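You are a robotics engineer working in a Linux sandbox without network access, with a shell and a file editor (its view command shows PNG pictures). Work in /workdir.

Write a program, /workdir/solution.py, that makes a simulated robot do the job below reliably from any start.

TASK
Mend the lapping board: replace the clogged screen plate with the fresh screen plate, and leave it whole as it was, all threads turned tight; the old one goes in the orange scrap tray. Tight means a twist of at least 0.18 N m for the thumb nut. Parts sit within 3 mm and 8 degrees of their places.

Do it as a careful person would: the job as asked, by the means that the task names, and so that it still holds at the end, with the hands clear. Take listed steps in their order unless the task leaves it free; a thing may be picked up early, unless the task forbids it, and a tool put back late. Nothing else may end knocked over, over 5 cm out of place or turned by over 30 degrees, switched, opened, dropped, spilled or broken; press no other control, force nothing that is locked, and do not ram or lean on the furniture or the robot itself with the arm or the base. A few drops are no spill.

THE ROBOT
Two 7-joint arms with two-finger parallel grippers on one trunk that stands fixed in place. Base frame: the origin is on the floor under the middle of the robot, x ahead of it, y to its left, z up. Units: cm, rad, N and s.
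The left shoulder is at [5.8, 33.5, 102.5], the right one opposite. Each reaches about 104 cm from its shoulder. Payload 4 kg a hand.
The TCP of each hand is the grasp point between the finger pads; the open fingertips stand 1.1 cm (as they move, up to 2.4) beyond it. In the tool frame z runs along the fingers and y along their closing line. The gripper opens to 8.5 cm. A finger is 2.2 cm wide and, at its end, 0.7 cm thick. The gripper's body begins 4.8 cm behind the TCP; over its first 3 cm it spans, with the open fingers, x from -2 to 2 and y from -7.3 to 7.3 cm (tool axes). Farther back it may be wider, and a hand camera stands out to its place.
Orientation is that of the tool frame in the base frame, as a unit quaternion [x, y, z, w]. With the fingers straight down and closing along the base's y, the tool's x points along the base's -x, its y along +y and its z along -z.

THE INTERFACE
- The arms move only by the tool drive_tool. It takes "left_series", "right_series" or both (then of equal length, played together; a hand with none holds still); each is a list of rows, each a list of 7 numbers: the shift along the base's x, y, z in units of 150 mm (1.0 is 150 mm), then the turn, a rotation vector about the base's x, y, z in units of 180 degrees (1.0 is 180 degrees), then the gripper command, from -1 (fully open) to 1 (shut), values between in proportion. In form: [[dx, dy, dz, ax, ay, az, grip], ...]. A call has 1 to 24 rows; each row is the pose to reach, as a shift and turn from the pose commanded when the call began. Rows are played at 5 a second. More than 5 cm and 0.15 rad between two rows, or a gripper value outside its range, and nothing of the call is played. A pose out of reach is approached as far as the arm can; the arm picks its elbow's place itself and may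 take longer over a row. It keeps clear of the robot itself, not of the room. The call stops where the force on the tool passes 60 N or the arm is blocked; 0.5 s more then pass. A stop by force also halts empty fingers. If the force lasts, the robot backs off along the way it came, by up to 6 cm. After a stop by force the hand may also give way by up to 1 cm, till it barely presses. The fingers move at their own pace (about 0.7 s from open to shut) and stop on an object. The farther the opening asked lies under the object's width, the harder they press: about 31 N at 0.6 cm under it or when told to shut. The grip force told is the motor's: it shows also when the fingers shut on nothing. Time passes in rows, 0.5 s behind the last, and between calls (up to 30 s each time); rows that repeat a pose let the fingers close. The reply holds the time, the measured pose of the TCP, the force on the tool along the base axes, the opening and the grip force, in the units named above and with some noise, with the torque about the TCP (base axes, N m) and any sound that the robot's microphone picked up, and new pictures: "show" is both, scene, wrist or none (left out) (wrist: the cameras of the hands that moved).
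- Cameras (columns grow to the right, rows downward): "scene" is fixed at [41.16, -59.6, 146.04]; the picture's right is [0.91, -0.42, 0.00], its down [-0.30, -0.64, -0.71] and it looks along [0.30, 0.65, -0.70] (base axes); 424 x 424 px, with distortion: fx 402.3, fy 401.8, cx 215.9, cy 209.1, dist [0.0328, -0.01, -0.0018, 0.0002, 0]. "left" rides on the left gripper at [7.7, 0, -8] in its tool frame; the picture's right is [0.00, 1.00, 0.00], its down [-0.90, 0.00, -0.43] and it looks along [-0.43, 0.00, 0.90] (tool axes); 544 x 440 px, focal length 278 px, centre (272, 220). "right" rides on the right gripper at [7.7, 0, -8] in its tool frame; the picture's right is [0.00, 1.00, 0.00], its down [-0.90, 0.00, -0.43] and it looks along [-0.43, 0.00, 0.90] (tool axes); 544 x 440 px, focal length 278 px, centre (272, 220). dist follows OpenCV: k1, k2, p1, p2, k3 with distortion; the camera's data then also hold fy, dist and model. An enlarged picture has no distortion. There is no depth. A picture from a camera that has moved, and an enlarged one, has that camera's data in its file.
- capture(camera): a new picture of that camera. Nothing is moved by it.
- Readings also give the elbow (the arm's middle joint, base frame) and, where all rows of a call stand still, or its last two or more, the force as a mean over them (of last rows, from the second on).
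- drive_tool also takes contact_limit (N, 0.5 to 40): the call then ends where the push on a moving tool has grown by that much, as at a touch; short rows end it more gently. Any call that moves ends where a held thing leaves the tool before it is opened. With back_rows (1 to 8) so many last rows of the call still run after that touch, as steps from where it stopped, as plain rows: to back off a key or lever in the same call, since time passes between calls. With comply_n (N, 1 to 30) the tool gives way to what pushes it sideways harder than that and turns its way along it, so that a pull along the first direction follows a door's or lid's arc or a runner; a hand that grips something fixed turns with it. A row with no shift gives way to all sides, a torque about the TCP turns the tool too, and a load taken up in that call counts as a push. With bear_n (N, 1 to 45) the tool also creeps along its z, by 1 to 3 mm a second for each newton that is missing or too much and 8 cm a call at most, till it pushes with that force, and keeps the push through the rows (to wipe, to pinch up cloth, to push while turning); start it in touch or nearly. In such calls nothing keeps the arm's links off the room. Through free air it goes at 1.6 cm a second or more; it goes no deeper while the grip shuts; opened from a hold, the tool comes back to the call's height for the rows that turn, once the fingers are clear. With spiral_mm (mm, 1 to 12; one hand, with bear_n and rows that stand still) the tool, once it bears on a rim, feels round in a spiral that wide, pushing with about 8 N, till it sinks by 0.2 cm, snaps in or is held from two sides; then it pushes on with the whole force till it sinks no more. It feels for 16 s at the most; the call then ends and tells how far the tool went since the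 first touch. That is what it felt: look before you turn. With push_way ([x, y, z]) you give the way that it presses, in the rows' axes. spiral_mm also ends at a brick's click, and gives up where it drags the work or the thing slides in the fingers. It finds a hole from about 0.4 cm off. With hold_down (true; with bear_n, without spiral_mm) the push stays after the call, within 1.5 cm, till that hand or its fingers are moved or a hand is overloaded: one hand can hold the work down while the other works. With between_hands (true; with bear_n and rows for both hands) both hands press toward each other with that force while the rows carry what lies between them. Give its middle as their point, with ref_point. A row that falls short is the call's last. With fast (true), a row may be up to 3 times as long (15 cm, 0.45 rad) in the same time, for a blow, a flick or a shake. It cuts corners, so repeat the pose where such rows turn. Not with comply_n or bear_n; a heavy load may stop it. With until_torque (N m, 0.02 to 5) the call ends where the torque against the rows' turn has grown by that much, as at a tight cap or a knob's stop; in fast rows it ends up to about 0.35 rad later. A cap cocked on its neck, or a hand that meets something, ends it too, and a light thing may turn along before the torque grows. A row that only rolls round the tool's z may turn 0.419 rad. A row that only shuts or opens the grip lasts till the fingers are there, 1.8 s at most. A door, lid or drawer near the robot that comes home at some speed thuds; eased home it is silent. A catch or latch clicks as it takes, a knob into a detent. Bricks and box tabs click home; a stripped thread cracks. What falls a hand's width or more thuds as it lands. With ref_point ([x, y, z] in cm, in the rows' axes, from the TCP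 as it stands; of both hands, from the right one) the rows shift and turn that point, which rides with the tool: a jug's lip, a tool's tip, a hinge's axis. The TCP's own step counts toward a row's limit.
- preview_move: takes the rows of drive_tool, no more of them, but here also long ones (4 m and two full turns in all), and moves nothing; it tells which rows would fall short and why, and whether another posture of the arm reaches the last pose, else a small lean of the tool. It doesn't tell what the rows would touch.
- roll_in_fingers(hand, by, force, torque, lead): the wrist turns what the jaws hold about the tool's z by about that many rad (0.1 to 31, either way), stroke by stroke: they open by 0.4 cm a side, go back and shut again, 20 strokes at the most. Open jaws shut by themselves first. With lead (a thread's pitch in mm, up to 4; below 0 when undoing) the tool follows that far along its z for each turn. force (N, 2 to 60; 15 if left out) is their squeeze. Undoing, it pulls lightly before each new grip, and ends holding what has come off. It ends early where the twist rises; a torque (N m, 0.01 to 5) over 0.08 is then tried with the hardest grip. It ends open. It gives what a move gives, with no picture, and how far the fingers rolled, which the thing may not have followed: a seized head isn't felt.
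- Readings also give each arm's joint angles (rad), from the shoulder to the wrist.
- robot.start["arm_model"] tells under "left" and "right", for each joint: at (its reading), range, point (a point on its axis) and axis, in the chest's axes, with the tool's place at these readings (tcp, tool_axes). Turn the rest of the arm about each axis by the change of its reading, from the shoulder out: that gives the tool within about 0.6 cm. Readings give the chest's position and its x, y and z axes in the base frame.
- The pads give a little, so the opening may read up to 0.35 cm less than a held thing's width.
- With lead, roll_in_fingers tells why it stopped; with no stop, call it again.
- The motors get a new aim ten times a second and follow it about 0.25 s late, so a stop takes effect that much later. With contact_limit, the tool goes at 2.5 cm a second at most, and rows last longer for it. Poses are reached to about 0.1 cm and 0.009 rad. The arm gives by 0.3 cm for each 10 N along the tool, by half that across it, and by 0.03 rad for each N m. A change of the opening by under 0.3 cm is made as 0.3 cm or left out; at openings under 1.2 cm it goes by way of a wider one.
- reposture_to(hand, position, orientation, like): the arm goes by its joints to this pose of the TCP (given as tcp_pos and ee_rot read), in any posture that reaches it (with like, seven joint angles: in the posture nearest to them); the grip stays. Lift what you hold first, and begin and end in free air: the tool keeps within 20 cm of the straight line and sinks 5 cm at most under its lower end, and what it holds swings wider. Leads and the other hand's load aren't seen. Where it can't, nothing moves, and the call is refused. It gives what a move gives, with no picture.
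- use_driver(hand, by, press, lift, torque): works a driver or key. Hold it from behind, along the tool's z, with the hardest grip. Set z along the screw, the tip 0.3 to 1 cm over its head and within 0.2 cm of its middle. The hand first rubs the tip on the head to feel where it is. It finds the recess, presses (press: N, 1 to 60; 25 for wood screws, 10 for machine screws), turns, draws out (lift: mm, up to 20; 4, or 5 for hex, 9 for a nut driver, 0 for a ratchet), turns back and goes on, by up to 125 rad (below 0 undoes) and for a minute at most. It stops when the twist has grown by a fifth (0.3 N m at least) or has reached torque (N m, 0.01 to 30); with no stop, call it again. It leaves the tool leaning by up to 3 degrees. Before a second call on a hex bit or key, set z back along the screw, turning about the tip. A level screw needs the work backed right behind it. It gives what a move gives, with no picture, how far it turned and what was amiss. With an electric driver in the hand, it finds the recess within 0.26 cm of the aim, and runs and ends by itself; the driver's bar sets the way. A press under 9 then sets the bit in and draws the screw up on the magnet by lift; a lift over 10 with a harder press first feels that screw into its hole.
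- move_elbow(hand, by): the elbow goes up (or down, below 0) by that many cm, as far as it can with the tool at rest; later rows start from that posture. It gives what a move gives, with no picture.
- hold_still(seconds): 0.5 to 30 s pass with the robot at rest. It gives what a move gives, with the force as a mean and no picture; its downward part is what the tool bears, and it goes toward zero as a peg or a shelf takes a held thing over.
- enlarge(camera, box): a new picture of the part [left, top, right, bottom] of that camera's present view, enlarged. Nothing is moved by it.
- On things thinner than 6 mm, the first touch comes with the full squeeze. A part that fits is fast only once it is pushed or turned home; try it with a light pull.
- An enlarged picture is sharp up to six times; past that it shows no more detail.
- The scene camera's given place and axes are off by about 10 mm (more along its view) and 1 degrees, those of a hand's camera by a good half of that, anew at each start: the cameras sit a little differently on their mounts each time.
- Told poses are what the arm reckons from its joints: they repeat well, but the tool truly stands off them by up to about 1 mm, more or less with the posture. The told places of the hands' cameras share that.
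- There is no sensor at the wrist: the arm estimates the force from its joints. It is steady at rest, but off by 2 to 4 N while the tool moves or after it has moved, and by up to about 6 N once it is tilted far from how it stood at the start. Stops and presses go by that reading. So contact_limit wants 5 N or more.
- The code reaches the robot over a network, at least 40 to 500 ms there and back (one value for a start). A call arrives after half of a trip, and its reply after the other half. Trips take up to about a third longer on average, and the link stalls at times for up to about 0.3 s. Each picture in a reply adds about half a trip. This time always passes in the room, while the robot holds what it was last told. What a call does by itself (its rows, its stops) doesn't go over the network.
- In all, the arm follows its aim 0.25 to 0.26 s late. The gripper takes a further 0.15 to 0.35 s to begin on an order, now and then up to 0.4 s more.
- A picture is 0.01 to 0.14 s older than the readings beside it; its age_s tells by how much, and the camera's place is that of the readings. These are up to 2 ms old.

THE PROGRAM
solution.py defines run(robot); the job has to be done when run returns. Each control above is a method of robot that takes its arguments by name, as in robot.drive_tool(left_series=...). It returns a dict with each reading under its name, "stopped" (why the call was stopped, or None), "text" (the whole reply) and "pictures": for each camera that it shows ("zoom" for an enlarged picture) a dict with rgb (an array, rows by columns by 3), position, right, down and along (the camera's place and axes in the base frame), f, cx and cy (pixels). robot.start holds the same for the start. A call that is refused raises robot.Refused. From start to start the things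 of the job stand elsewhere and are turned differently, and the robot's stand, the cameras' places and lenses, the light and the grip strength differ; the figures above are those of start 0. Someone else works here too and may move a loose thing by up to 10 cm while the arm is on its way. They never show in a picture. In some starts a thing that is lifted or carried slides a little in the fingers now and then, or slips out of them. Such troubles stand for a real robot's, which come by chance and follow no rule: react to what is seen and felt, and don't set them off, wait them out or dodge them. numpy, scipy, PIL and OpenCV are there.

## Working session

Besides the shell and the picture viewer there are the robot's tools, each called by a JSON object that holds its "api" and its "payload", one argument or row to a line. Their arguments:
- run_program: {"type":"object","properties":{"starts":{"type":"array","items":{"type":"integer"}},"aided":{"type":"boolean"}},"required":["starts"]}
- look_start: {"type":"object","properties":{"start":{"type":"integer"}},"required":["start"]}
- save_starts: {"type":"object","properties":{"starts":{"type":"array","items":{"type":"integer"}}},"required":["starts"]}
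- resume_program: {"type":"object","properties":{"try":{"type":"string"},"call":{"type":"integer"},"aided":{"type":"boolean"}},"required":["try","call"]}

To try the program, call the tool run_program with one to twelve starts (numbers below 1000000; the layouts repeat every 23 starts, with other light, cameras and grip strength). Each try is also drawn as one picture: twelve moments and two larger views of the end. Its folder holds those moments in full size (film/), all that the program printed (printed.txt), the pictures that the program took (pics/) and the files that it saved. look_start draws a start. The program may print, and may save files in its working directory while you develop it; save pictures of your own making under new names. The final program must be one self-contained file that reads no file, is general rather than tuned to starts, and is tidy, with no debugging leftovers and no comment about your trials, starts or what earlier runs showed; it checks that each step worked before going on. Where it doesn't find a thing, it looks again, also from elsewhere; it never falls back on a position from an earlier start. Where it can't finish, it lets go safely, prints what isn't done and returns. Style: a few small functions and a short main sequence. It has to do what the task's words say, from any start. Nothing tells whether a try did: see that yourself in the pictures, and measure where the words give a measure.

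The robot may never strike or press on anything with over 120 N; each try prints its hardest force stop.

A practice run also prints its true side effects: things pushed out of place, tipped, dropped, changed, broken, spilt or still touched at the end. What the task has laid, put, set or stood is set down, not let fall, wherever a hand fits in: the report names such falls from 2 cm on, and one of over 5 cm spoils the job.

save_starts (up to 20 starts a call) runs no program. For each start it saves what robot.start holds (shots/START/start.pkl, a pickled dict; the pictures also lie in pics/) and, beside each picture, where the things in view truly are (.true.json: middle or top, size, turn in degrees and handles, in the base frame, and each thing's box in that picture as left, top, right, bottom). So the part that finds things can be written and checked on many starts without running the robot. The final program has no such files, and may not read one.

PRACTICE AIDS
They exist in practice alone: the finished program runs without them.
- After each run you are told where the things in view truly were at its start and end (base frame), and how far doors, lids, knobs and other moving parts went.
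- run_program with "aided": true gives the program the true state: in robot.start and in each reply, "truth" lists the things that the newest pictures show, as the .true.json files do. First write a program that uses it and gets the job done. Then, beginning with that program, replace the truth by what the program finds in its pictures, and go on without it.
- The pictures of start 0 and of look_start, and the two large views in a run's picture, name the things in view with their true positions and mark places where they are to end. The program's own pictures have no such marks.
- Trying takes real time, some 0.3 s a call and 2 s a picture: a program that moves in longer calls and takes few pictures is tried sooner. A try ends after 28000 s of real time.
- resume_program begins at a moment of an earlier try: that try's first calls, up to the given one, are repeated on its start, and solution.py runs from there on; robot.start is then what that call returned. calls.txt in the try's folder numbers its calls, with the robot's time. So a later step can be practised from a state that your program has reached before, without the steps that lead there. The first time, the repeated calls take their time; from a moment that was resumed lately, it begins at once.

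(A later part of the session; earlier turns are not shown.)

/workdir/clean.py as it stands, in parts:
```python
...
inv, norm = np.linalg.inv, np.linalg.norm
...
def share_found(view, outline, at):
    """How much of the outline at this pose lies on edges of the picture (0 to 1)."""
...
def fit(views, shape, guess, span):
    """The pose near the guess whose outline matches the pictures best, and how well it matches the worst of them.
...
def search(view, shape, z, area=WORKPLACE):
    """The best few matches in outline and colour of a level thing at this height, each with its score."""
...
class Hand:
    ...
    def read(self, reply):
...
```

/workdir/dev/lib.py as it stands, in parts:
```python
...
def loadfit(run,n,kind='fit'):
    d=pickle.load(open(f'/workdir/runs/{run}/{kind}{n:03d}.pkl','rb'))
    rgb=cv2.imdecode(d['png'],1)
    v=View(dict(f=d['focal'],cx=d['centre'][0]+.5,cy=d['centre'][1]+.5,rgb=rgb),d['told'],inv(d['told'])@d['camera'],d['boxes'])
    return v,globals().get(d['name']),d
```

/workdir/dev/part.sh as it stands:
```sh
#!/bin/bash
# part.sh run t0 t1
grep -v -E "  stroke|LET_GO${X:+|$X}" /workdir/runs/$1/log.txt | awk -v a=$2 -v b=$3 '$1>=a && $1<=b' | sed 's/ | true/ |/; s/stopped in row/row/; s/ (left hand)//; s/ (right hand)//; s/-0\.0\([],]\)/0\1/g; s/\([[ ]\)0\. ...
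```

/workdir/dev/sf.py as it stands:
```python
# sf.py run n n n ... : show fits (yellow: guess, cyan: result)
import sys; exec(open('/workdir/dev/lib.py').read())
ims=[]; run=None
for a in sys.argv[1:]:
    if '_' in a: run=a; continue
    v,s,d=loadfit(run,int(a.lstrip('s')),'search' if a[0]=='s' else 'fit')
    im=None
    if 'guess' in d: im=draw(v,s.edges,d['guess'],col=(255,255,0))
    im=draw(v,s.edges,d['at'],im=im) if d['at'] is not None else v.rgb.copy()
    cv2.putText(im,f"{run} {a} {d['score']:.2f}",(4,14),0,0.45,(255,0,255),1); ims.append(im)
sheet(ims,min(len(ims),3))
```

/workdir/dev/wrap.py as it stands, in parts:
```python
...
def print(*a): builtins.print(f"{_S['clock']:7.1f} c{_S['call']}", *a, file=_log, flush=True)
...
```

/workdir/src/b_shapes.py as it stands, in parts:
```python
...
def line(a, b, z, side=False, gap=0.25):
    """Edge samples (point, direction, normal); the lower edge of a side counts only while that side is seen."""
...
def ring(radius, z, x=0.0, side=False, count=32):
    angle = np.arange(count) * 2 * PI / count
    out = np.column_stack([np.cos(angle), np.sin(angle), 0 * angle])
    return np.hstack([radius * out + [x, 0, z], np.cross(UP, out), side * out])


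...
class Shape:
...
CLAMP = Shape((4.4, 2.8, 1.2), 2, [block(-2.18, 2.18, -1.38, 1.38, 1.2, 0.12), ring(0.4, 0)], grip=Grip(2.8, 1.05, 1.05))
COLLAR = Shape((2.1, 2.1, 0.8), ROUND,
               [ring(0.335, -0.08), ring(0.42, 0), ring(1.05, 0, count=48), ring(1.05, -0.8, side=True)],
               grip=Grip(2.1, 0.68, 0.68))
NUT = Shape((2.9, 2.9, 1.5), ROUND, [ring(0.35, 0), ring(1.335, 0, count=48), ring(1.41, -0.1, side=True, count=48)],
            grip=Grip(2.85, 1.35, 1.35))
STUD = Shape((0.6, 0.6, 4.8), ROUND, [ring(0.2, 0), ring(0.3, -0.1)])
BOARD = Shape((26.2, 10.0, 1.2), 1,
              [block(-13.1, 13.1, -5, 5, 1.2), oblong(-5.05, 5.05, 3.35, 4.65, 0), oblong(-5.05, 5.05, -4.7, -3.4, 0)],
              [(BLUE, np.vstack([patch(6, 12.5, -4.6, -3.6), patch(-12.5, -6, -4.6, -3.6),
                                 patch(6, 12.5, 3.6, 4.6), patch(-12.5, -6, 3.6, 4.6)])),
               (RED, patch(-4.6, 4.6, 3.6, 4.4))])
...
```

```bash
cd /workdir && dev/part.sh 022_start112 440 590 | grep -vE "stroke|\* |LET_GO" | cut -c1-190 | head -40; grep -E "spot|CALIB" runs/022_start112/log.txt | cut -c1-120; echo; dev/part.sh 022_start110 420 490 | grep -vE "stroke|\* |LET_GO" | cut -c1-190;  dev/part.sh 022_start110 755 825 | grep -vE "stroke|\* |LET_GO" | cut -c1-190
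```

```text
  441.6 c132   fit25 NUT 0.69 [60.48,9.53,75.5] [157.9,0,0] d=[0.01,-0.03,0] [0,0,0] 
  441.6 c132 PARK ['nylon collar']
  441.6 c132   plan nylon collar left [0,0,1.68] [165.0,0,0] 0.1s
  444.7 c134   fit26 BOARD 0.82 [67.7,-8.7,75.2] [-92.0,0,0] d=[-0.03,-0.04,0] [0,0,0] 
  444.7 c135   fit27 COLLAR 0.74 [68.05,1.32,79.8] [-2.0,0,0] d=[0.01,0.02,0] [0,0,0] 
  457.4 c141 TAKE ['nylon collar','[0.01,0,-1.74] [-165.0,0,0]']
  457.4 c142   fit28 COLLAR 0.63 [67.99,1.43,79.57] [-2.2,0.8,0] d=[-0.09,0.03,-0.23] [0,0.9,0] 
  457.4 c142   -> left [68.09,1.39,81.54] [162.8,0.1,0] w 2.0 gf 28.9 stretch 70.7
  461.2 c143   spot nylon collar [66.5,10.0,74.8] [15.0,0,0]
  463.3 c145   fit29 COLLAR 0.66 [66.41,10.09,82.83] [-14.9,-1.7,0] d=[-0.12,0.04,-0.24] [0,-2.0,0] 
  469.0 c147    stop left [66.49,10.02,81.73] F [-1.8,-0.2,0.9] w 2.0 row 10: contact
  473.1 c148    stop left [66.51,9.96,76.54] F [-1.2,1.1,3.3] w 2.0 row 16: contact
  474.9 c149   -> [66.51,9.96,76.54] [150.1,0.2,-0.1]
  478.8 c152   fit30 COLLAR 0.57 [66.51,10.01,74.8] [-14.9,0,0] d=[-0.01,0.04,0] [0,0,0] 
  478.8 c152 PARK ['guide fence']
  478.8 c152   plan guide fence right [2.5,2.2,0.88] [180.0,0,0] 0.0s
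  489.5 c156   fit31 BOARD 0.80 [67.83,-8.44,75.2] [-92.2,0,0] d=[-0.27,0.12,0] [0,0,-0.3] 
  489.5 c157   fit32 FENCE 0.69 [67.81,-8.53,79.0] [-92.3,0,0] d=[0.09,-0.02,0] [0,0,-0.1] 
  503.4 c163 TAKE ['guide fence','[2.46,2.2,-0.87] [-180.0,0,0]']
  503.4 c164   fit33 FENCE 0.85 [67.89,-8.53,79.03] [-92.3,0.1,-0.2] d=[0,0,0.02] [0,0,-0.1] 
  503.4 c164   -> right [70.0,-11.08,79.87] [87.7,-0.1,0.2] w 1.21 gf 28.7 stretch 68.6
  508.4 c165   spot guide fence [56.5,-8.5,75.9] [90.0,0,0]
  516.7 c168   fit34 FENCE 0.86 [56.53,-8.6,83.84] [89.5,-2.5,0] d=[-0.07,0,-0.35] [0,-3.0,-0.2] 
  529.6 c173    stop right [54.31,-6.08,77.68] F [-1.8,-1.0,0.7] w 1.21 row 21: contact
  531.2 c174    stop right [54.33,-6.03,77.42] F [-2.0,1.7,-0.5] w 1.21 row 3: contact
  531.2 c174 Trying again: the guide fence stopped short of its place.
  531.2 c174 PARK ['guide fence']
  536.2 c175   spot guide fence [52.5,-49.5,75.9] [-90.0,0,0]
  544.6 c178   fit35 FENCE 0.82 [52.51,-49.43,83.6] [-90.3,-3.4,0.2] d=[-0.07,0.02,-0.57] [0,-3.4,-0.3] 
  557.5 c183    stop right [54.65,-52.0,77.93] F [-1.3,1.6,0] w 1.21 row 21: contact
  559.1 c184    stop right [54.71,-52.01,77.78] F [-0.9,-0.3,-1.4] w 1.21 row 3: contact
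  559.1 c184 Trying again: the guide fence stopped short of its place.
  559.1 c184 PARK ['guide fence']
  564.0 c185 Not finished: there is no room on the table for the guide fence.
  564.0 c185 PARK ['guide fence']
  570.2 c187    stop right [54.61,-52.04,77.57] F [-1.1,1.5,1.3] w 1.21 row 18: contact
  571.9 c188    stop right [54.7,-52.0,77.23] F [-1.7,0,0.4] w 1.21 row 4: contact
  573.5 c189    stop right [54.68,-51.98,77.23] F [-1.8,1.0,0.4] w 1.21 row 3: contact
  575.1 c190   -> [54.66,-51.97,77.22] [89.8,-0.3,-0.2]
  583.6 c193 joints left [0.19,0.16,-0.91,0.52,-1.05,1.05,-2.55] [0.85,1.28,1.13,1.86,0.87,1.6,2.52]
   22.8 c10 CALIBRATE ['right', 'thumb nut']
   59.5 c22 CALIBRATE ['left', 'thumb nut']
   86.7 c34   spot guide fence [56.5, -8.5, 75.9] [90.0, 0.0, 0.0]
  214.5 c63   spot thumb nut [67.5, -41.0, 75.5] [-97.5, 0.0, 0.0]
  255.2 c82   spot nylon collar [58.0, -43.0, 74.8] [7.5, 0.0, 0.0]
  415.4 c120   spot thumb nut [60.5, 9.5, 75.5] [157.5, 0.0, 0.0]
  461.2 c143   spot nylon collar [66.5, 10.0, 74.8] [15.0, 0.0, 0.0]
  508.4 c165   spot guide fence [56.5, -8.5, 75.9] [90.0, 0.0, 0.0]
  536.2 c175   spot guide fence [52.5, -49.5, 75.9] [-90.0, 0.0, 0.0]

  420.6 c148    stop left [61.96,23.45,76.43] F [0.6,0.5,-0.4] w 2.07 row 24: contact
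  421.9 c149   -> [61.97,23.43,76.43] [149.7,0.3,0.1]
  425.1 c152   fit30 COLLAR 0.71 [61.99,23.38,74.8] [-30.3,0,0] d=[0.03,-0.05,0] [0,0,0] 
  425.1 c152 PARK ['guide fence']
  425.1 c152   plan guide fence right [-1.68,2.2,1.01] [0,20.1,0] 0.0s
  433.0 c156   fit31 BOARD 0.76 [69.26,2.16,75.2] [-104.7,0,0] d=[0.13,0.07,0] [0,0,0] 
  433.0 c157   fit32 FENCE 0.73 [69.27,2.16,79.0] [-104.6,0,0] d=[0,0.01,0] [0,0,0.1] 
  444.1 c163 TAKE ['guide fence','[2.0,-2.2,-0.35] [0,-20.1,0]']
  444.1 c164   fit33 FENCE 0.83 [69.25,2.21,79.01] [-104.9,-0.4,0.2] d=[-0.04,-0.02,0.02] [0,-0.4,-0.2] 
  444.1 c164   -> right [71.83,3.31,80.01] [-104.6,20.1,0.2] w 1.2 gf 33.0 stretch 68.9
  448.0 c165   spot guide fence [57.5,7.5,75.9] [-97.5,0,0]
  450.0 c167   fit34 FENCE 0.89 [57.49,7.51,84.25] [-97.8,-0.9,-0.1] d=[-0.05,-0.02,0.08] [0,-0.8,-0.1] 
  460.4 c172    stop right [59.96,8.98,77.68] F [-2.0,1.1,-0.6] w 1.2 row 21: contact
  461.8 c173    stop right [59.96,8.95,77.43] F [-2.0,0.7,-0.6] w 1.2 row 4: contact
  461.8 c173 Trying again: the guide fence stopped short of its place.
  461.8 c173 PARK ['guide fence']
  466.5 c174   spot guide fence [55.0,-40.5,75.9] [-90.0,0,0]
  470.1 c176   fit35 FENCE 0.90 [55.04,-40.5,83.96] [-90.3,-1.2,0.1] d=[-0.05,-0.02,-0.15] [0,-1.2,0] 
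  480.8 c181    stop right [57.24,-38.66,77.29] F [-0.9,0.2,0.5] w 1.2 row 22: contact
  482.0 c182    stop right [57.23,-38.69,77.28] F [-0.8,0.2,1.1] w 1.2 row 3: contact
  483.4 c183   -> [57.23,-38.69,77.28] [-89.7,19.9,0.2]
  486.4 c186   fit36 FENCE 0.80 [54.59,-40.46,75.45] [-89.9,0,14.0] d=[0,-0.04,0] [0,0,-0.1] 
  486.4 c186 PARK ['screen clamp']
  486.4 c186   plan screen clamp right [0,0,1.27] [180.0,0,0] 0.0s
  761.5 c341   fit78 BOARD 0.68 [69.25,2.16,75.2] [-104.7,0,0] d=[0.26,0.03,0] [0,0,0.3] 
  761.5 c342   fit79 CLAMP 0.68 [71.76,11.92,78.2] [-15.1,0,0] d=[-0.05,0.08,0] [0,0,-0.4] 
  761.5 c343   fit80 CLAMP 0.74 [66.68,-7.57,78.2] [-15.0,0,0] d=[-0.02,-0.06,0] [0,0,-0.3] 
  766.5 c345   fit81 FENCE 0.78 [69.25,2.16,84.28] [-104.8,0,0.3] d=[-0.06,-0.01,0.1] [0,0,0] 
  776.1 c350    stop right [71.8,3.21,79.97] F [-0.7,-0.9,-0.5] w 1.2 row 16: contact
  777.4 c351   -> [71.69,3.24,79.94] [-104.3,20.1,0]
  780.5 c354   fit82 BOARD 0.71 [69.37,2.61,75.2] [-104.7,0,0] d=[-0.47,0,0] [0,0,0] 
  780.5 c355   fit83 FENCE 0.79 [69.21,2.15,79.0] [-104.3,0,0] d=[0.49,-0.04,0] [0,0,0.4] 
  780.5 c355 Trying again: the guide fence does not sit true.
  780.5 c355 MOUNT ['guide fence']
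  780.5 c355   plan guide fence right [-1.68,2.2,1.01] [0,20.1,0] 0.0s
  782.5 c357   fit84 BOARD 0.84 [69.29,2.16,75.2] [-104.8,0,0] d=[0.46,0.04,0] [0,0,-0.1] 
  782.5 c358   fit85 FENCE 0.81 [69.27,2.15,79.0] [-104.5,0,0] d=[0.01,-0.02,0] [0,0,0.3] 
  793.6 c364 TAKE ['guide fence','[1.89,-2.2,-0.38] [0,-20.1,0]']
  793.6 c365   fit86 FENCE 0.84 [69.27,2.19,79.01] [-104.4,-0.4,0] d=[-0.04,-0.02,0.01] [0,-0.6,-0.3] 
  793.6 c365   -> right [71.81,3.19,80.0] [-104.2,20.3,0] w 1.2 gf 33.1 stretch 68.9
  801.4 c368   fit87 BOARD 0.71 [69.23,2.1,75.2] [-104.8,0,0] d=[0.07,-0.04,0] [0,0,0] 
  801.4 c369   fit88 CLAMP 0.71 [71.77,11.9,78.2] [-15.1,0,0] d=[-0.05,0.12,0] [0,0,-0.2] 
  801.4 c370   fit89 CLAMP 0.79 [66.7,-7.59,78.2] [-15.2,0,0] d=[0.04,-0.02,0] [0,0,-0.4] 
  806.4 c372   fit90 FENCE 0.78 [69.28,2.21,84.27] [-104.9,-0.9,0.2] d=[-0.04,-0.01,0.06] [0,-1.0,-0.1] 
  814.6 c376    stop right [71.86,3.2,80.01] F [-1.7,-0.5,0.1] w 1.2 row 16: contact
  815.9 c377   -> [71.8,3.12,80.04] [-104.7,19.7,0.1]
  819.1 c380   fit91 BOARD 0.85 [69.23,2.12,75.2] [-104.8,0,0] d=[-0.02,-0.01,0] [0,0,0] 
  819.1 c381   fit92 FENCE 0.82 [69.25,2.03,79.0] [-104.7,0,0] d=[0.08,0.05,0] [0,0,0.1] 
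  819.1 c381 MOUNT ['nylon collar']
  819.1 c381   plan nylon collar left [0,0,1.68] [-165.0,0,0] 0.1s
```

```bash
cd /workdir && python3 dev/sf.py 022_start106 s15 142 146 022_start110 82 84 78
```

```text
(no output)
```

View /workdir/m.png

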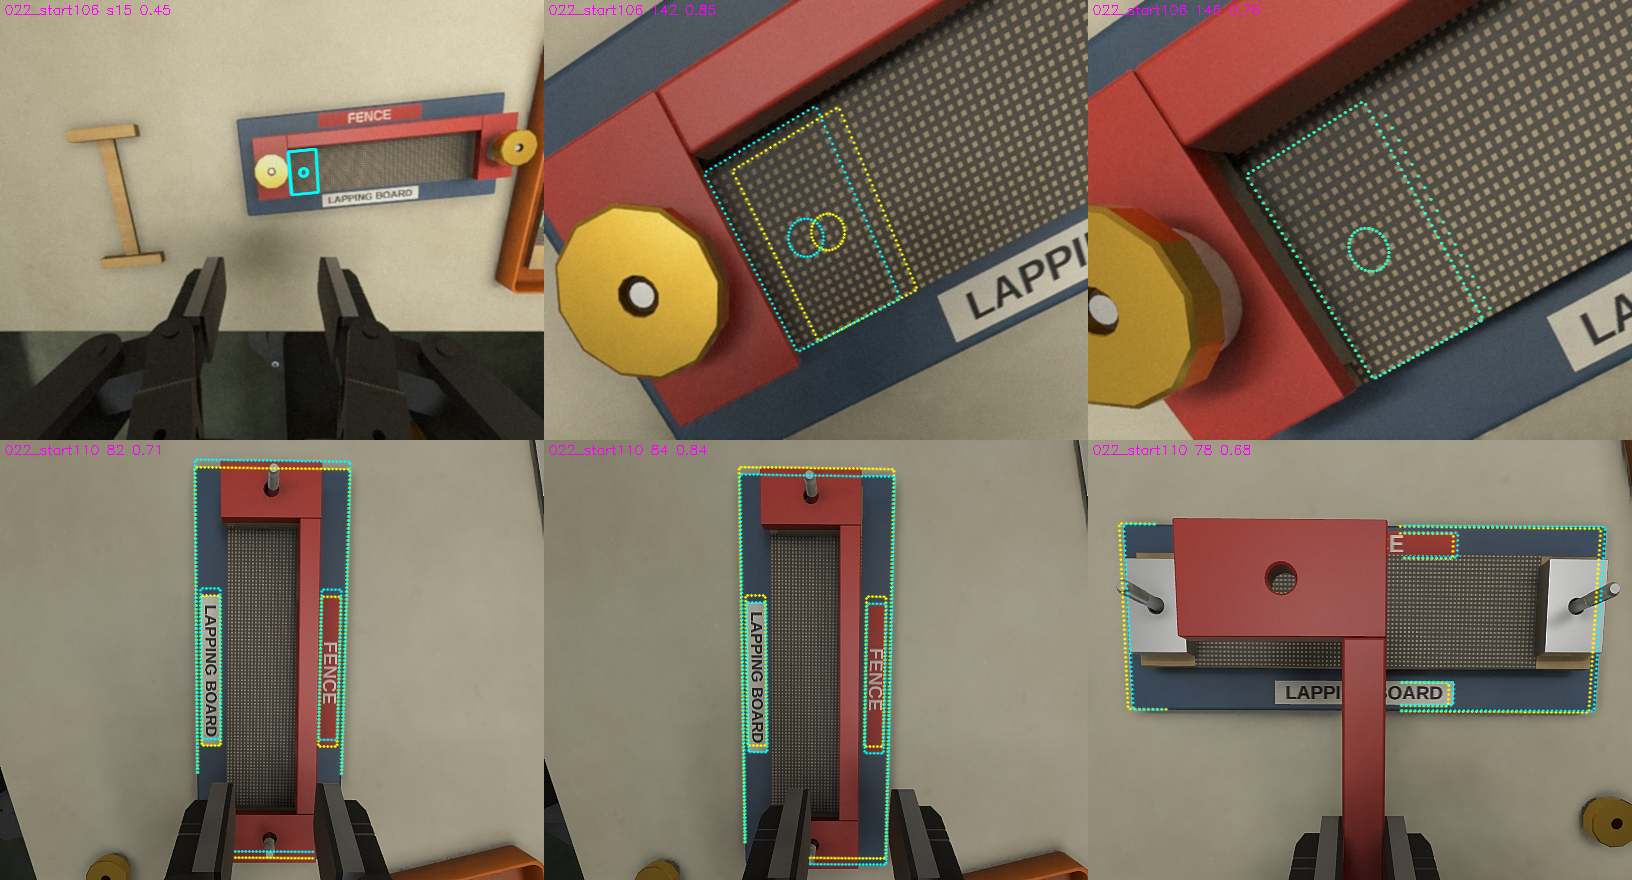

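```bash
cd /workdir
cat > dev/t_board.py <<'EOF'
exec(open('/workdir/dev/lib.py').read())
import re,sys
from multiprocessing import Pool
def ends(gap):
    out=[]
    for x,s in ((13.1,1),(-13.1,-1)):
        for a,b in ((-5,-3.2),(3.2,5)):
            p,q=((x,a),(x,b))[::s]
            out+= [line(p,q,0,gap=gap),line(p,q,-1.2,True,2*gap)]
    return out
def longs(y0,y1,x,z,side,gap): return [line((-x,y0),(x,y0),z,side,gap),line((x,y1),(-x,y1),z,side,gap)]
def label(y0,y1,gap): return longs(y0,y1,5.05,0,False,0.3)+[line((x,y0),(x,y1),0,gap=gap) for x in (-5.05,5.05)]
NEW=Shape(BOARD.size,1,ends(0.1)+longs(-5,5,13.1,0,False,0.3)+longs(-5,5,13.1,-1.2,True,0.6)+label(3.35,4.65,0.08)+label(-4.7,-3.4,0.08))
def job(run):
    rows=[]
    for l in open(f'/workdir/runs/{run}/log.txt'):
        m=re.search(r'fit(\d+) BOARD 0',l)
        if m and len(rows)<34:
            v,s,d=loadfit(run,int(m.group(1)))
            at,sc=fit([v],NEW,d['guess'],d['span'])
            rows.append((int(m.group(1)),d['at'],d['score'],at,sc))
    ref=rows[-1][1].copy(); ref[:3,3]=np.median([r[3][:3,3] for r in rows],0)
    o=np.array([(inv(ref)@r[1])[:2,3] for r in rows]); n=np.array([(inv(ref)@r[3])[:2,3] for r in rows])
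    return f"{run} n={len(rows)} old sd {o.std(0).round(2)} max {abs(o).max(0).round(2)} minscore {min(r[2] for r in rows):.2f} | new sd {n.std(0).round(2)} max {abs(n).max(0).round(2)} minscore {min(r[4] for r in rows):.2f}"
with Pool(2) as p:
    for r in p.map(job,[f'022_start{s}' for s in (95,97,99,100,101,103,104,106,110,112)]): print(r)
EOF
OMP_NUM_THREADS=1 python3 dev/t_board.py
```

```text
022_start95 n=34 old sd [0.04 0.05] max [0.17 0.13] minscore 0.71 | new sd [0.08 0.05] max [0.21 0.13] minscore 0.72
022_start97 n=34 old sd [0.07 0.04] max [0.26 0.18] minscore 0.76 | new sd [0.1  0.04] max [0.26 0.18] minscore 0.76
022_start99 n=34 old sd [0.06 0.07] max [0.14 0.17] minscore 0.73 | new sd [0.05 0.07] max [0.15 0.17] minscore 0.68
022_start100 n=34 old sd [0.06 0.04] max [0.13 0.13] minscore 0.72 | new sd [0.08 0.05] max [0.2  0.13] minscore 0.74
022_start101 n=28 old sd [0.05 0.04] max [0.12 0.12] minscore 0.73 | new sd [0.12 0.04] max [0.23 0.12] minscore 0.76
022_start103 n=34 old sd [0.04 0.07] max [0.13 0.19] minscore 0.82 | new sd [0.06 0.08] max [0.18 0.19] minscore 0.80
022_start104 n=28 old sd [0.04 0.03] max [0.09 0.1 ] minscore 0.64 | new sd [0.06 0.03] max [0.13 0.1 ] minscore 0.60
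022_start106 n=31 old sd [0.06 0.05] max [0.16 0.13] minscore 0.76 | new sd [0.09 0.05] max [0.18 0.13] minscore 0.77
022_start110 n=31 old sd [0.11 0.04] max [0.45 0.08] minscore 0.68 | new sd [0.07 0.04] max [0.24 0.08] minscore 0.76
022_start112 n=5 old sd [0.13 0.05] max [0.29 0.11] minscore 0.80 | new sd [0.16 0.04] max [0.3  0.09] minscore 0.76
```

```bash
cd /workdir && cat > /tmp/t.py <<'EOF'
exec(open('/workdir/dev/lib.py').read())
import re
R=ring(0.72,0)
for n in (142,146): v,s,d=loadfit('022_start106',n); print('false',round(share_found(v,R,d['at']),2))
res={}
for s_ in (95,100,104,106):
    run=f'022_start{s_}'
    for l in open(f'/workdir/runs/{run}/log.txt'):
        m=re.search(r'fit(\d+) (CLAMP|NUT|COLLAR) 0.([5-9])',l)
        if m and not (s_==106 and 140<int(m.group(1))<159):
            v,s,d=loadfit(run,int(m.group(1))); res.setdefault(m.group(2),[]).append((round(share_found(v,R,d['at']),2),s_,int(m.group(1))))
for k,v in res.items(): print(k,len(v),[(float(a),b,c) for a,b,c in sorted(v)[::-1][:6]],np.median([x[0] for x in v]))
EOF
python3 /tmp/t.py
python3 - <<'EOF'
import re,glob
res={}
for f in glob.glob('/workdir/runs/022*/log.txt'):
    L=open(f).read().split('\n')
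    for i,l in enumerate(L):
        if ' STUD 0' in l:
            m=re.search(r'fit\d+ (\w+) (0.\d+)',L[i+1])
            if m: res.setdefault(m.group(1),[]).append(float(m.group(2)))
        m=re.search(r'fit\d+ (\w+) (0.\d+)',l)
        if m: res.setdefault('all '+m.group(1),[]).append(float(m.group(2)))
for k,v in sorted(res.items()): print(k,len(v),[x for x in sorted(v) if x>0][:8])
EOF
```

```text
false 0.48
false 0.6
NUT 99 [(0.27, 106, 162), (0.25, 106, 111), (0.23, 106, 161), (0.2, 106, 10), (0.2, 106, 8), (0.18, 106, 23)] 0.05
COLLAR 67 [(0.22, 106, 28), (0.19, 106, 167), (0.19, 106, 107), (0.19, 106, 103), (0.18, 106, 166), (0.18, 106, 18)] 0.03
CLAMP 326 [(0.26, 104, 38), (0.18, 104, 39), (0.14, 104, 68), (0.14, 104, 37), (0.14, 95, 265), (0.14, 95, 261)] 0.06
COLLAR 10 [0.62, 0.72, 0.76, 0.76, 0.77, 0.8, 0.81, 0.86]
FENCE 10 [0.7, 0.71, 0.74, 0.75, 0.76, 0.78, 0.78, 0.78]
FRESH_PLATE 62 [0.62, 0.65, 0.65, 0.66, 0.66, 0.67, 0.68, 0.68]
all BOARD 389 [0.64, 0.65, 0.66, 0.66, 0.67, 0.68, 0.68, 0.7]
all CLAMP 854 [0.06, 0.54, 0.57, 0.57, 0.57, 0.58, 0.59, 0.61]
all COLLAR 145 [0.57, 0.58, 0.59, 0.6, 0.61, 0.61, 0.62, 0.62]
all FENCE 371 [0.28, 0.28, 0.31, 0.32, 0.32, 0.32, 0.32, 0.33]
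all FRESH_PLATE 98 [0.62, 0.65, 0.65, 0.66, 0.66, 0.66, 0.67, 0.67]
all NUT 244 [0.55, 0.56, 0.58, 0.58, 0.58, 0.58, 0.59, 0.59]
all OLD_PLATE 39 [0.52, 0.55, 0.69, 0.71, 0.72, 0.73, 0.74, 0.74]
all STUD 82 [0.65, 0.69, 0.69, 0.69, 0.7, 0.71, 0.73, 0.74]
all TRAY 21 [0.67, 0.75, 0.77, 0.79, 0.79, 0.79, 0.8, 0.8]
```

```bash
cd /workdir && grep -H "OLD_PLATE 0.5" runs/022*/log.txt | cut -c1-150; for x in "022_start95 445 466" "022_start100 450 471" "022_start95 775 792" "022_start104 795 810"; do echo "= $x"; dev/part.sh $x | grep -vE "stroke|\* |LET_GO" | cut -c1-150 | tail -5; done;  dev/part.sh 022_start100 1165 1600 | grep -vE "stroke|\* |LET_GO|  ->|BOARD|CLAMP|STUD|FRESH" | cut -c1-150 | awk '!(/fit/ && prev==$2 && ++k>1) {print} {if (prev!=$2) k=0; prev=$2}' | head -90
```

```text
runs/022_start95/log.txt:  599.4 c269   fit72 OLD_PLATE 0.55 [69.61, -19.98, 75.2] [-179.6, 0.0, 0.0] d=[-0.08, -0.1, 0.0] [0.0, 0.0, -0.1] 
runs/022_start99/log.txt:  530.4 c234   fit52 OLD_PLATE 0.52 [73.33, -9.18, 75.2] [-8.6, 0.0, 0.0] d=[-0.01, -0.1, 0.0] [0.0, 0.0, -0.3] 
= 022_start95 445 466
  460.9 c187   -> left [65.6,-2.26,79.47] [167.4,0.2,0.3] w 2.8 gf 33.9 stretch 70.0
  463.6 c188    stop left [65.57,-2.32,82.35] F [-1.1,-0.2,-0.4] w 0.55 row 9: the held thing left the tool
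  463.6 c188 Trying again: the screen clamp has left the fingers.
  464.8 c189   -> [65.57,-2.32,82.37] [167.5,0.3,0.2]
  464.8 c189 LOOK_FOR ['screen clamp']
= 022_start100 450 471
  465.9 c186   -> left [58.11,-3.59,79.48] [176.0,0.2,0] w 2.79 gf 32.8 stretch 64.5
  469.2 c187    stop left [58.13,-3.62,83.93] F [0.2,-0.4,-0.3] w 0.0 row 12: the held thing left the tool
  469.2 c187 Trying again: the screen clamp has left the fingers.
  470.5 c188   -> [58.15,-3.59,83.92] [176.1,0.2,0]
  470.5 c188 LOOK_FOR ['screen clamp']
= 022_start95 775 792
  788.1 c387   -> left [69.87,17.23,79.48] [167.4,0,0] w 2.8 gf 34.1 stretch 66.6
  790.6 c388    stop left [69.79,17.22,82.56] F [0.8,0,-1.1] w 0.55 row 10: the held thing left the tool
  790.6 c388 Trying again: the screen clamp has left the fingers.
  791.8 c389   -> [69.79,17.22,82.58] [167.4,-0.1,0.1]
  791.8 c389 LOOK_FOR ['screen clamp']
= 022_start104 795 810
  801.5 c345   -> left [62.5,33.94,76.45] [150.1,0,0.1] w 2.08 gf 39.6 stretch 56.9
  807.3 c346    stop left [62.47,33.98,84.72] F [-2.0,-1.9,-1.0] w 0.0 row 21: the held thing left the tool
  807.3 c346 Trying again: the nylon collar has left the fingers.
  808.6 c347   -> [62.48,33.98,84.72] [150.1,0,0.1]
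  808.6 c347 LOOK_FOR ['nylon collar']
 1174.6 c594 TAKE ['guide fence','[2.58,2.2,-0.82] [-180.0,0,0]']
 1174.6 c595   fit228 FENCE 0.83 [71.92,7.85,75.71] [81.5,-0.7,-0.2] d=[-0.01,0.03,-0.3] [0,-0.7,-0.2] 
 1179.8 c596    stop left [70.11,10.66,84.99] F [0.1,0.3,0.1] w 0.0 row 21: the held thing left the tool
 1179.8 c596 Trying again: the guide fence has left the fingers.
 1181.3 c597 LOOK_FOR ['guide fence']
 1185.0 c599   search23 FENCE z=76.4 [(0.55,[66.6,8.8]),(0.16,[69.5,-17.9]),(0.16,[71.2,12.3]),(0.15,[71.5,6.0]),(0.14,[60.9,9.4])] 0.9s
 1185.0 c599   search24 FENCE z=79.0 [(0.38,[67.2,9.7]),(0.19,[70.7,-17.9]),(0.14,[67.5,4.0]),(0.13,[61.8,6.5])] 0.9s
 1189.0 c601   fit229 FENCE 0.45 [66.55,8.9,75.69] [-87.3,0,0] d=[-0.06,-0.1,-0.71] [0,0,-0.5] 
 1191.3 c603   fit232 FENCE 0.44 [66.78,8.86,75.7] [-87.3,0,0] d=[-0.01,-0.01,0] [0,0,0] 
 1191.3 c603   fit233 FENCE 0.43 [66.8,8.85,75.7] [-87.4,0,0] d=[0,0.01,0] [0,0,-0.1] 
 1196.9 c605   fit246 FENCE 0.37 [71.79,10.94,77.43] [92.5,0,0] d=[-1.38,-0.48,1.03] [0,0,-0.2] 
 1199.0 c607   fit249 FENCE 0.32 [71.34,11.29,76.45] [92.4,0,0] d=[0.01,-0.02,0] [0,0,-0.1] 
 1199.0 c607   fit250 FENCE 0.36 [71.32,11.26,76.45] [92.6,0,0] d=[-0.02,0.01,0] [0,0,0.1] 
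 1204.7 c609   fit263 FENCE 0.35 [72.03,6.84,77.63] [92.7,0,0] d=[0.85,-0.54,1.23] [0,0,-0.1] 
 1206.7 c611   fit266 FENCE 0.31 [71.57,6.23,76.41] [92.8,0,0] d=[0,-0.01,0] [0,0,0] 
 1206.7 c611   fit267 FENCE 0.28 [71.52,6.23,76.41] [92.7,0,0] d=[0,0.04,0] [0,0,-0.1] 
 1212.7 c613   fit280 FENCE 0.40 [67.52,5.6,79.34] [-87.3,0,0] d=[-1.64,0.1,0.34] [0,0,-0.6] 
 1214.7 c615   fit283 FENCE 0.32 [67.25,5.94,78.03] [-87.6,0,0] d=[-0.01,0,0] [0,0,-0.1] 
 1214.7 c615   fit284 FENCE 0.33 [67.24,5.93,78.03] [-87.3,0,0] d=[0,-0.01,0] [0,0,0.2] 
 1220.2 c617   fit297 FENCE 0.46 [59.67,10.04,78.5] [-94.2,0,0] d=[-0.24,-1.36,2.1] [0,0,12.6] 
 1222.4 c619   fit300 FENCE 0.54 [58.93,9.31,76.89] [-94.2,0,0] d=[-0.01,0,0] [0,0,0] 
 1222.4 c619   fit301 FENCE 0.57 [58.94,9.3,76.89] [-94.2,0,0] d=[0,0,0] [0,0,0] 
 1222.4 c619 MOUNT ['guide fence']
 1222.4 c619   plan guide fence left [1.68,2.2,1.01] [180.0,20.1,0] 0.0s
 1230.2 c621   fit314 FENCE 0.49 [60.43,10.26,76.89] [-92.0,0,0] d=[-1.07,1.43,0] [0,0,2.2] 
 1240.2 c626    stop left [62.52,8.51,79.59] F [-0.1,-0.3,2.6] w 2.6 row 16: contact
 1241.5 c627    stop left [62.53,8.51,79.59] F [-0.4,-0.1,2.2] w 2.6 row 3: contact
 1241.5 c627 Trying again: the fingers met something above the guide fence.
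 1241.5 c627 MOUNT ['guide fence']
 1241.5 c627   plan guide fence left [-1.68,2.2,1.01] [0,20.1,0] 0.0s
 1250.6 c631   fit315 FENCE 0.35 [60.47,10.09,76.89] [-90.9,0,0] d=[0.17,0.04,0] [0,0,1.1] 
 1250.6 c631 Trying again: the guide fence was not where it was expected.
 1250.6 c631 LOOK_FOR ['guide fence']
 1254.7 c633   search25 FENCE z=76.4 [(0.47,[66.4,9.0]),(0.15,[66.7,14.8]),(0.15,[71.3,6.1]),(0.14,[66.1,-17.4])] 0.9s
 1254.7 c633   search26 FENCE z=79.0 [(0.32,[65.8,8.1]),(0.17,[66.1,13.9]),(0.15,[67.2,-15.7]),(0.13,[60.3,6.7]),(0.13,[70.7,5.3])] 0.9s
 1259.0 c635   fit316 FENCE 0.48 [66.52,8.84,75.58] [-87.3,0,0] d=[0.18,0.14,-0.82] [0,0,-0.5] 
 1261.1 c637   fit319 FENCE 0.47 [66.76,8.81,75.49] [-87.3,0,0] d=[0.02,0,0] [0,0,0] 
 1261.1 c637   fit320 FENCE 0.44 [66.76,8.83,75.49] [-87.3,0,0] d=[-0.01,0,0] [0,0,0] 
 1261.1 c637 MOUNT ['guide fence']
 1261.1 c637   plan guide fence left [2.5,2.2,1.28] [180.0,0,0] 0.0s
 1268.1 c639   fit333 FENCE 0.65 [67.09,8.84,75.86] [-87.6,-2.1,-19.0] d=[0.03,0.24,0] [0,0,-0.5] 
 1280.2 c645 TAKE ['guide fence','[2.59,2.2,-1.44] [-180.0,0,0]']
 1280.2 c646   fit334 FENCE 0.59 [66.98,8.82,75.26] [-87.5,2.6,0] d=[-0.02,0.04,0.13] [0,4.9,-0.2] 
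 1289.9 c651 PARK ['guide fence']
 1291.8 c652   spot guide fence [71.5,8.0,75.9] [82.5,0,0]
 1295.7 c654   fit338 FENCE 0.61 [71.44,8.0,84.46] [82.4,6.0,-0.2] d=[0,-0.01,0.31] [0,6.1,-0.1] 
 1307.0 c659    stop left [69.69,10.85,76.86] F [0.2,0.9,-0.2] w 1.2 row 23: contact
 1312.8 c664   fit339 FENCE 0.56 [71.56,7.83,75.55] [81.5,0.3,14.0] d=[-0.18,0.4,0] [0,0,-1.1] 
 1312.8 c664 LOOK_FOR ['screen clamp']
 1327.7 c672 MOUNT ['screen clamp']
 1327.7 c672   plan screen clamp right [0,0,1.27] [180.0,0,0] 0.0s
 1345.2 c681 TAKE ['screen clamp','[-0.01,0,-1.28] [-180.0,0,0]']
 1348.6 c683    stop right [58.08,-3.67,83.84] F [-1.3,-0.6,0.2] w 0.0 row 12: the held thing left the tool
 1348.6 c683 Trying again: the screen clamp has left the fingers.
 1349.9 c684 LOOK_FOR ['screen clamp']
 1358.2 c691 MOUNT ['screen clamp']
 1358.2 c691   plan screen clamp right [-1.31,0,1.49] [180.0,34.4,0] 0.0s
 1376.8 c700 TAKE ['screen clamp','[-0.22,0,-1.93] [180.0,34.4,0]']
 1394.9 c713    stop right [56.85,-3.5,79.93] F [-0.2,1.4,0.4] w 2.79 row 16: contact
 1396.1 c714    stop right [56.85,-3.44,79.89] F [0.3,1.2,0.2] w 2.79 row 2: contact
 1401.4 c720 Trying again: the screen clamp does not sit true.
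 1401.4 c720 MOUNT ['screen clamp']
 1401.4 c720   plan screen clamp right [0,0,1.27] [180.0,0,0] 0.0s
 1411.7 c726 TAKE ['screen clamp','[0.04,0,-1.32] [-180.0,0,0]']
 1427.9 c738    stop right [58.15,-3.53,79.49] F [-1.5,0.2,1.1] w 2.79 row 16: contact
 1433.1 c744 MOUNT ['guide fence']
 1433.1 c744   plan guide fence left [2.5,2.2,0.88] [180.0,0,0] 0.0s
 1443.2 c748   fit395 FENCE 0.55 [71.55,7.86,75.56] [81.5,0.3,14.0] d=[0.03,0.02,0] [0,0,0] 
 1455.0 c754 TAKE ['guide fence','[2.55,2.2,-0.83] [-180.0,0,0]']
 1455.0 c755   fit396 FENCE 0.74 [71.69,7.93,75.49] [81.5,4.7,-0.2] d=[0.09,0.01,-0.62] [0,4.3,-0.1] 
 1456.9 c756 Trying again: the guide fence lies amiss in the fingers.
 1456.9 c756 MOUNT ['guide fence']
 1456.9 c756   plan guide fence left [-2.5,2.2,0.88] [0,0,0] 0.0s
 1465.9 c760   fit397 FENCE 0.62 [71.72,7.97,76.11] [81.3,0.4,-0.3] d=[0.13,-0.02,0] [0,0,-0.3] 
 1474.0 c763 TAKE ['guide fence','[2.46,-2.2,-0.84] [0,0,0]']
 1474.0 c764   fit398 FENCE 0.74 [71.73,7.8,75.48] [81.3,-4.2,0.1] d=[-0.16,-0.01,-0.61] [0,-4.6,0] 
 1475.7 c765 Trying again: the guide fence lies amiss in the fingers.
 1475.7 c765 MOUNT ['guide fence']
 1475.7 c765   plan guide fence left [-1.36,2.2,1.02] [0,28.6,0] 0.0s
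 1479.3 c768   fit399 FENCE 0.51 [71.93,8.93,76.09] [81.7,0.3,0.1] d=[0.98,-0.04,0] [0,0,0.3] 
 1488.7 c772 TAKE ['guide fence','[1.7,-2.2,-0.24] [0,-28.6,0]']
 1488.7 c773   fit400 FENCE 0.62 [71.93,8.07,76.16] [81.3,-4.8,0] d=[-0.84,-0.03,0.06] [0,-5.2,-0.1] 
 1490.4 c774 Trying again: the guide fence lies amiss in the fingers.
 1490.4 c774 MOUNT ['guide fence']
 1490.4 c774   plan guide fence left [2.5,2.2,0.88] [180.0,0,0] 0.0s
 1499.5 c778   fit401 FENCE 0.53 [71.83,7.82,76.1] [81.5,0.4,-0.1] d=[-1.1,0.03,0] [0,0,0.1] 
 1508.7 c782 TAKE ['guide fence','[2.52,2.2,-0.85] [-180.0,0,0]']
 1508.7 c783   fit402 FENCE 0.75 [71.82,7.92,75.5] [81.5,4.6,0] d=[0.11,0.01,-0.59] [0.1,4.2,0.1] 
 1510.4 c784 Trying again: the guide fence lies amiss in the fingers.
 1510.4 c784 MOUNT ['guide fence']
```

```bash
cd /workdir && python3 dev/sf.py 022_start100 s23 333 339 396 397 022_start99 52
```

```text
(no output)
```

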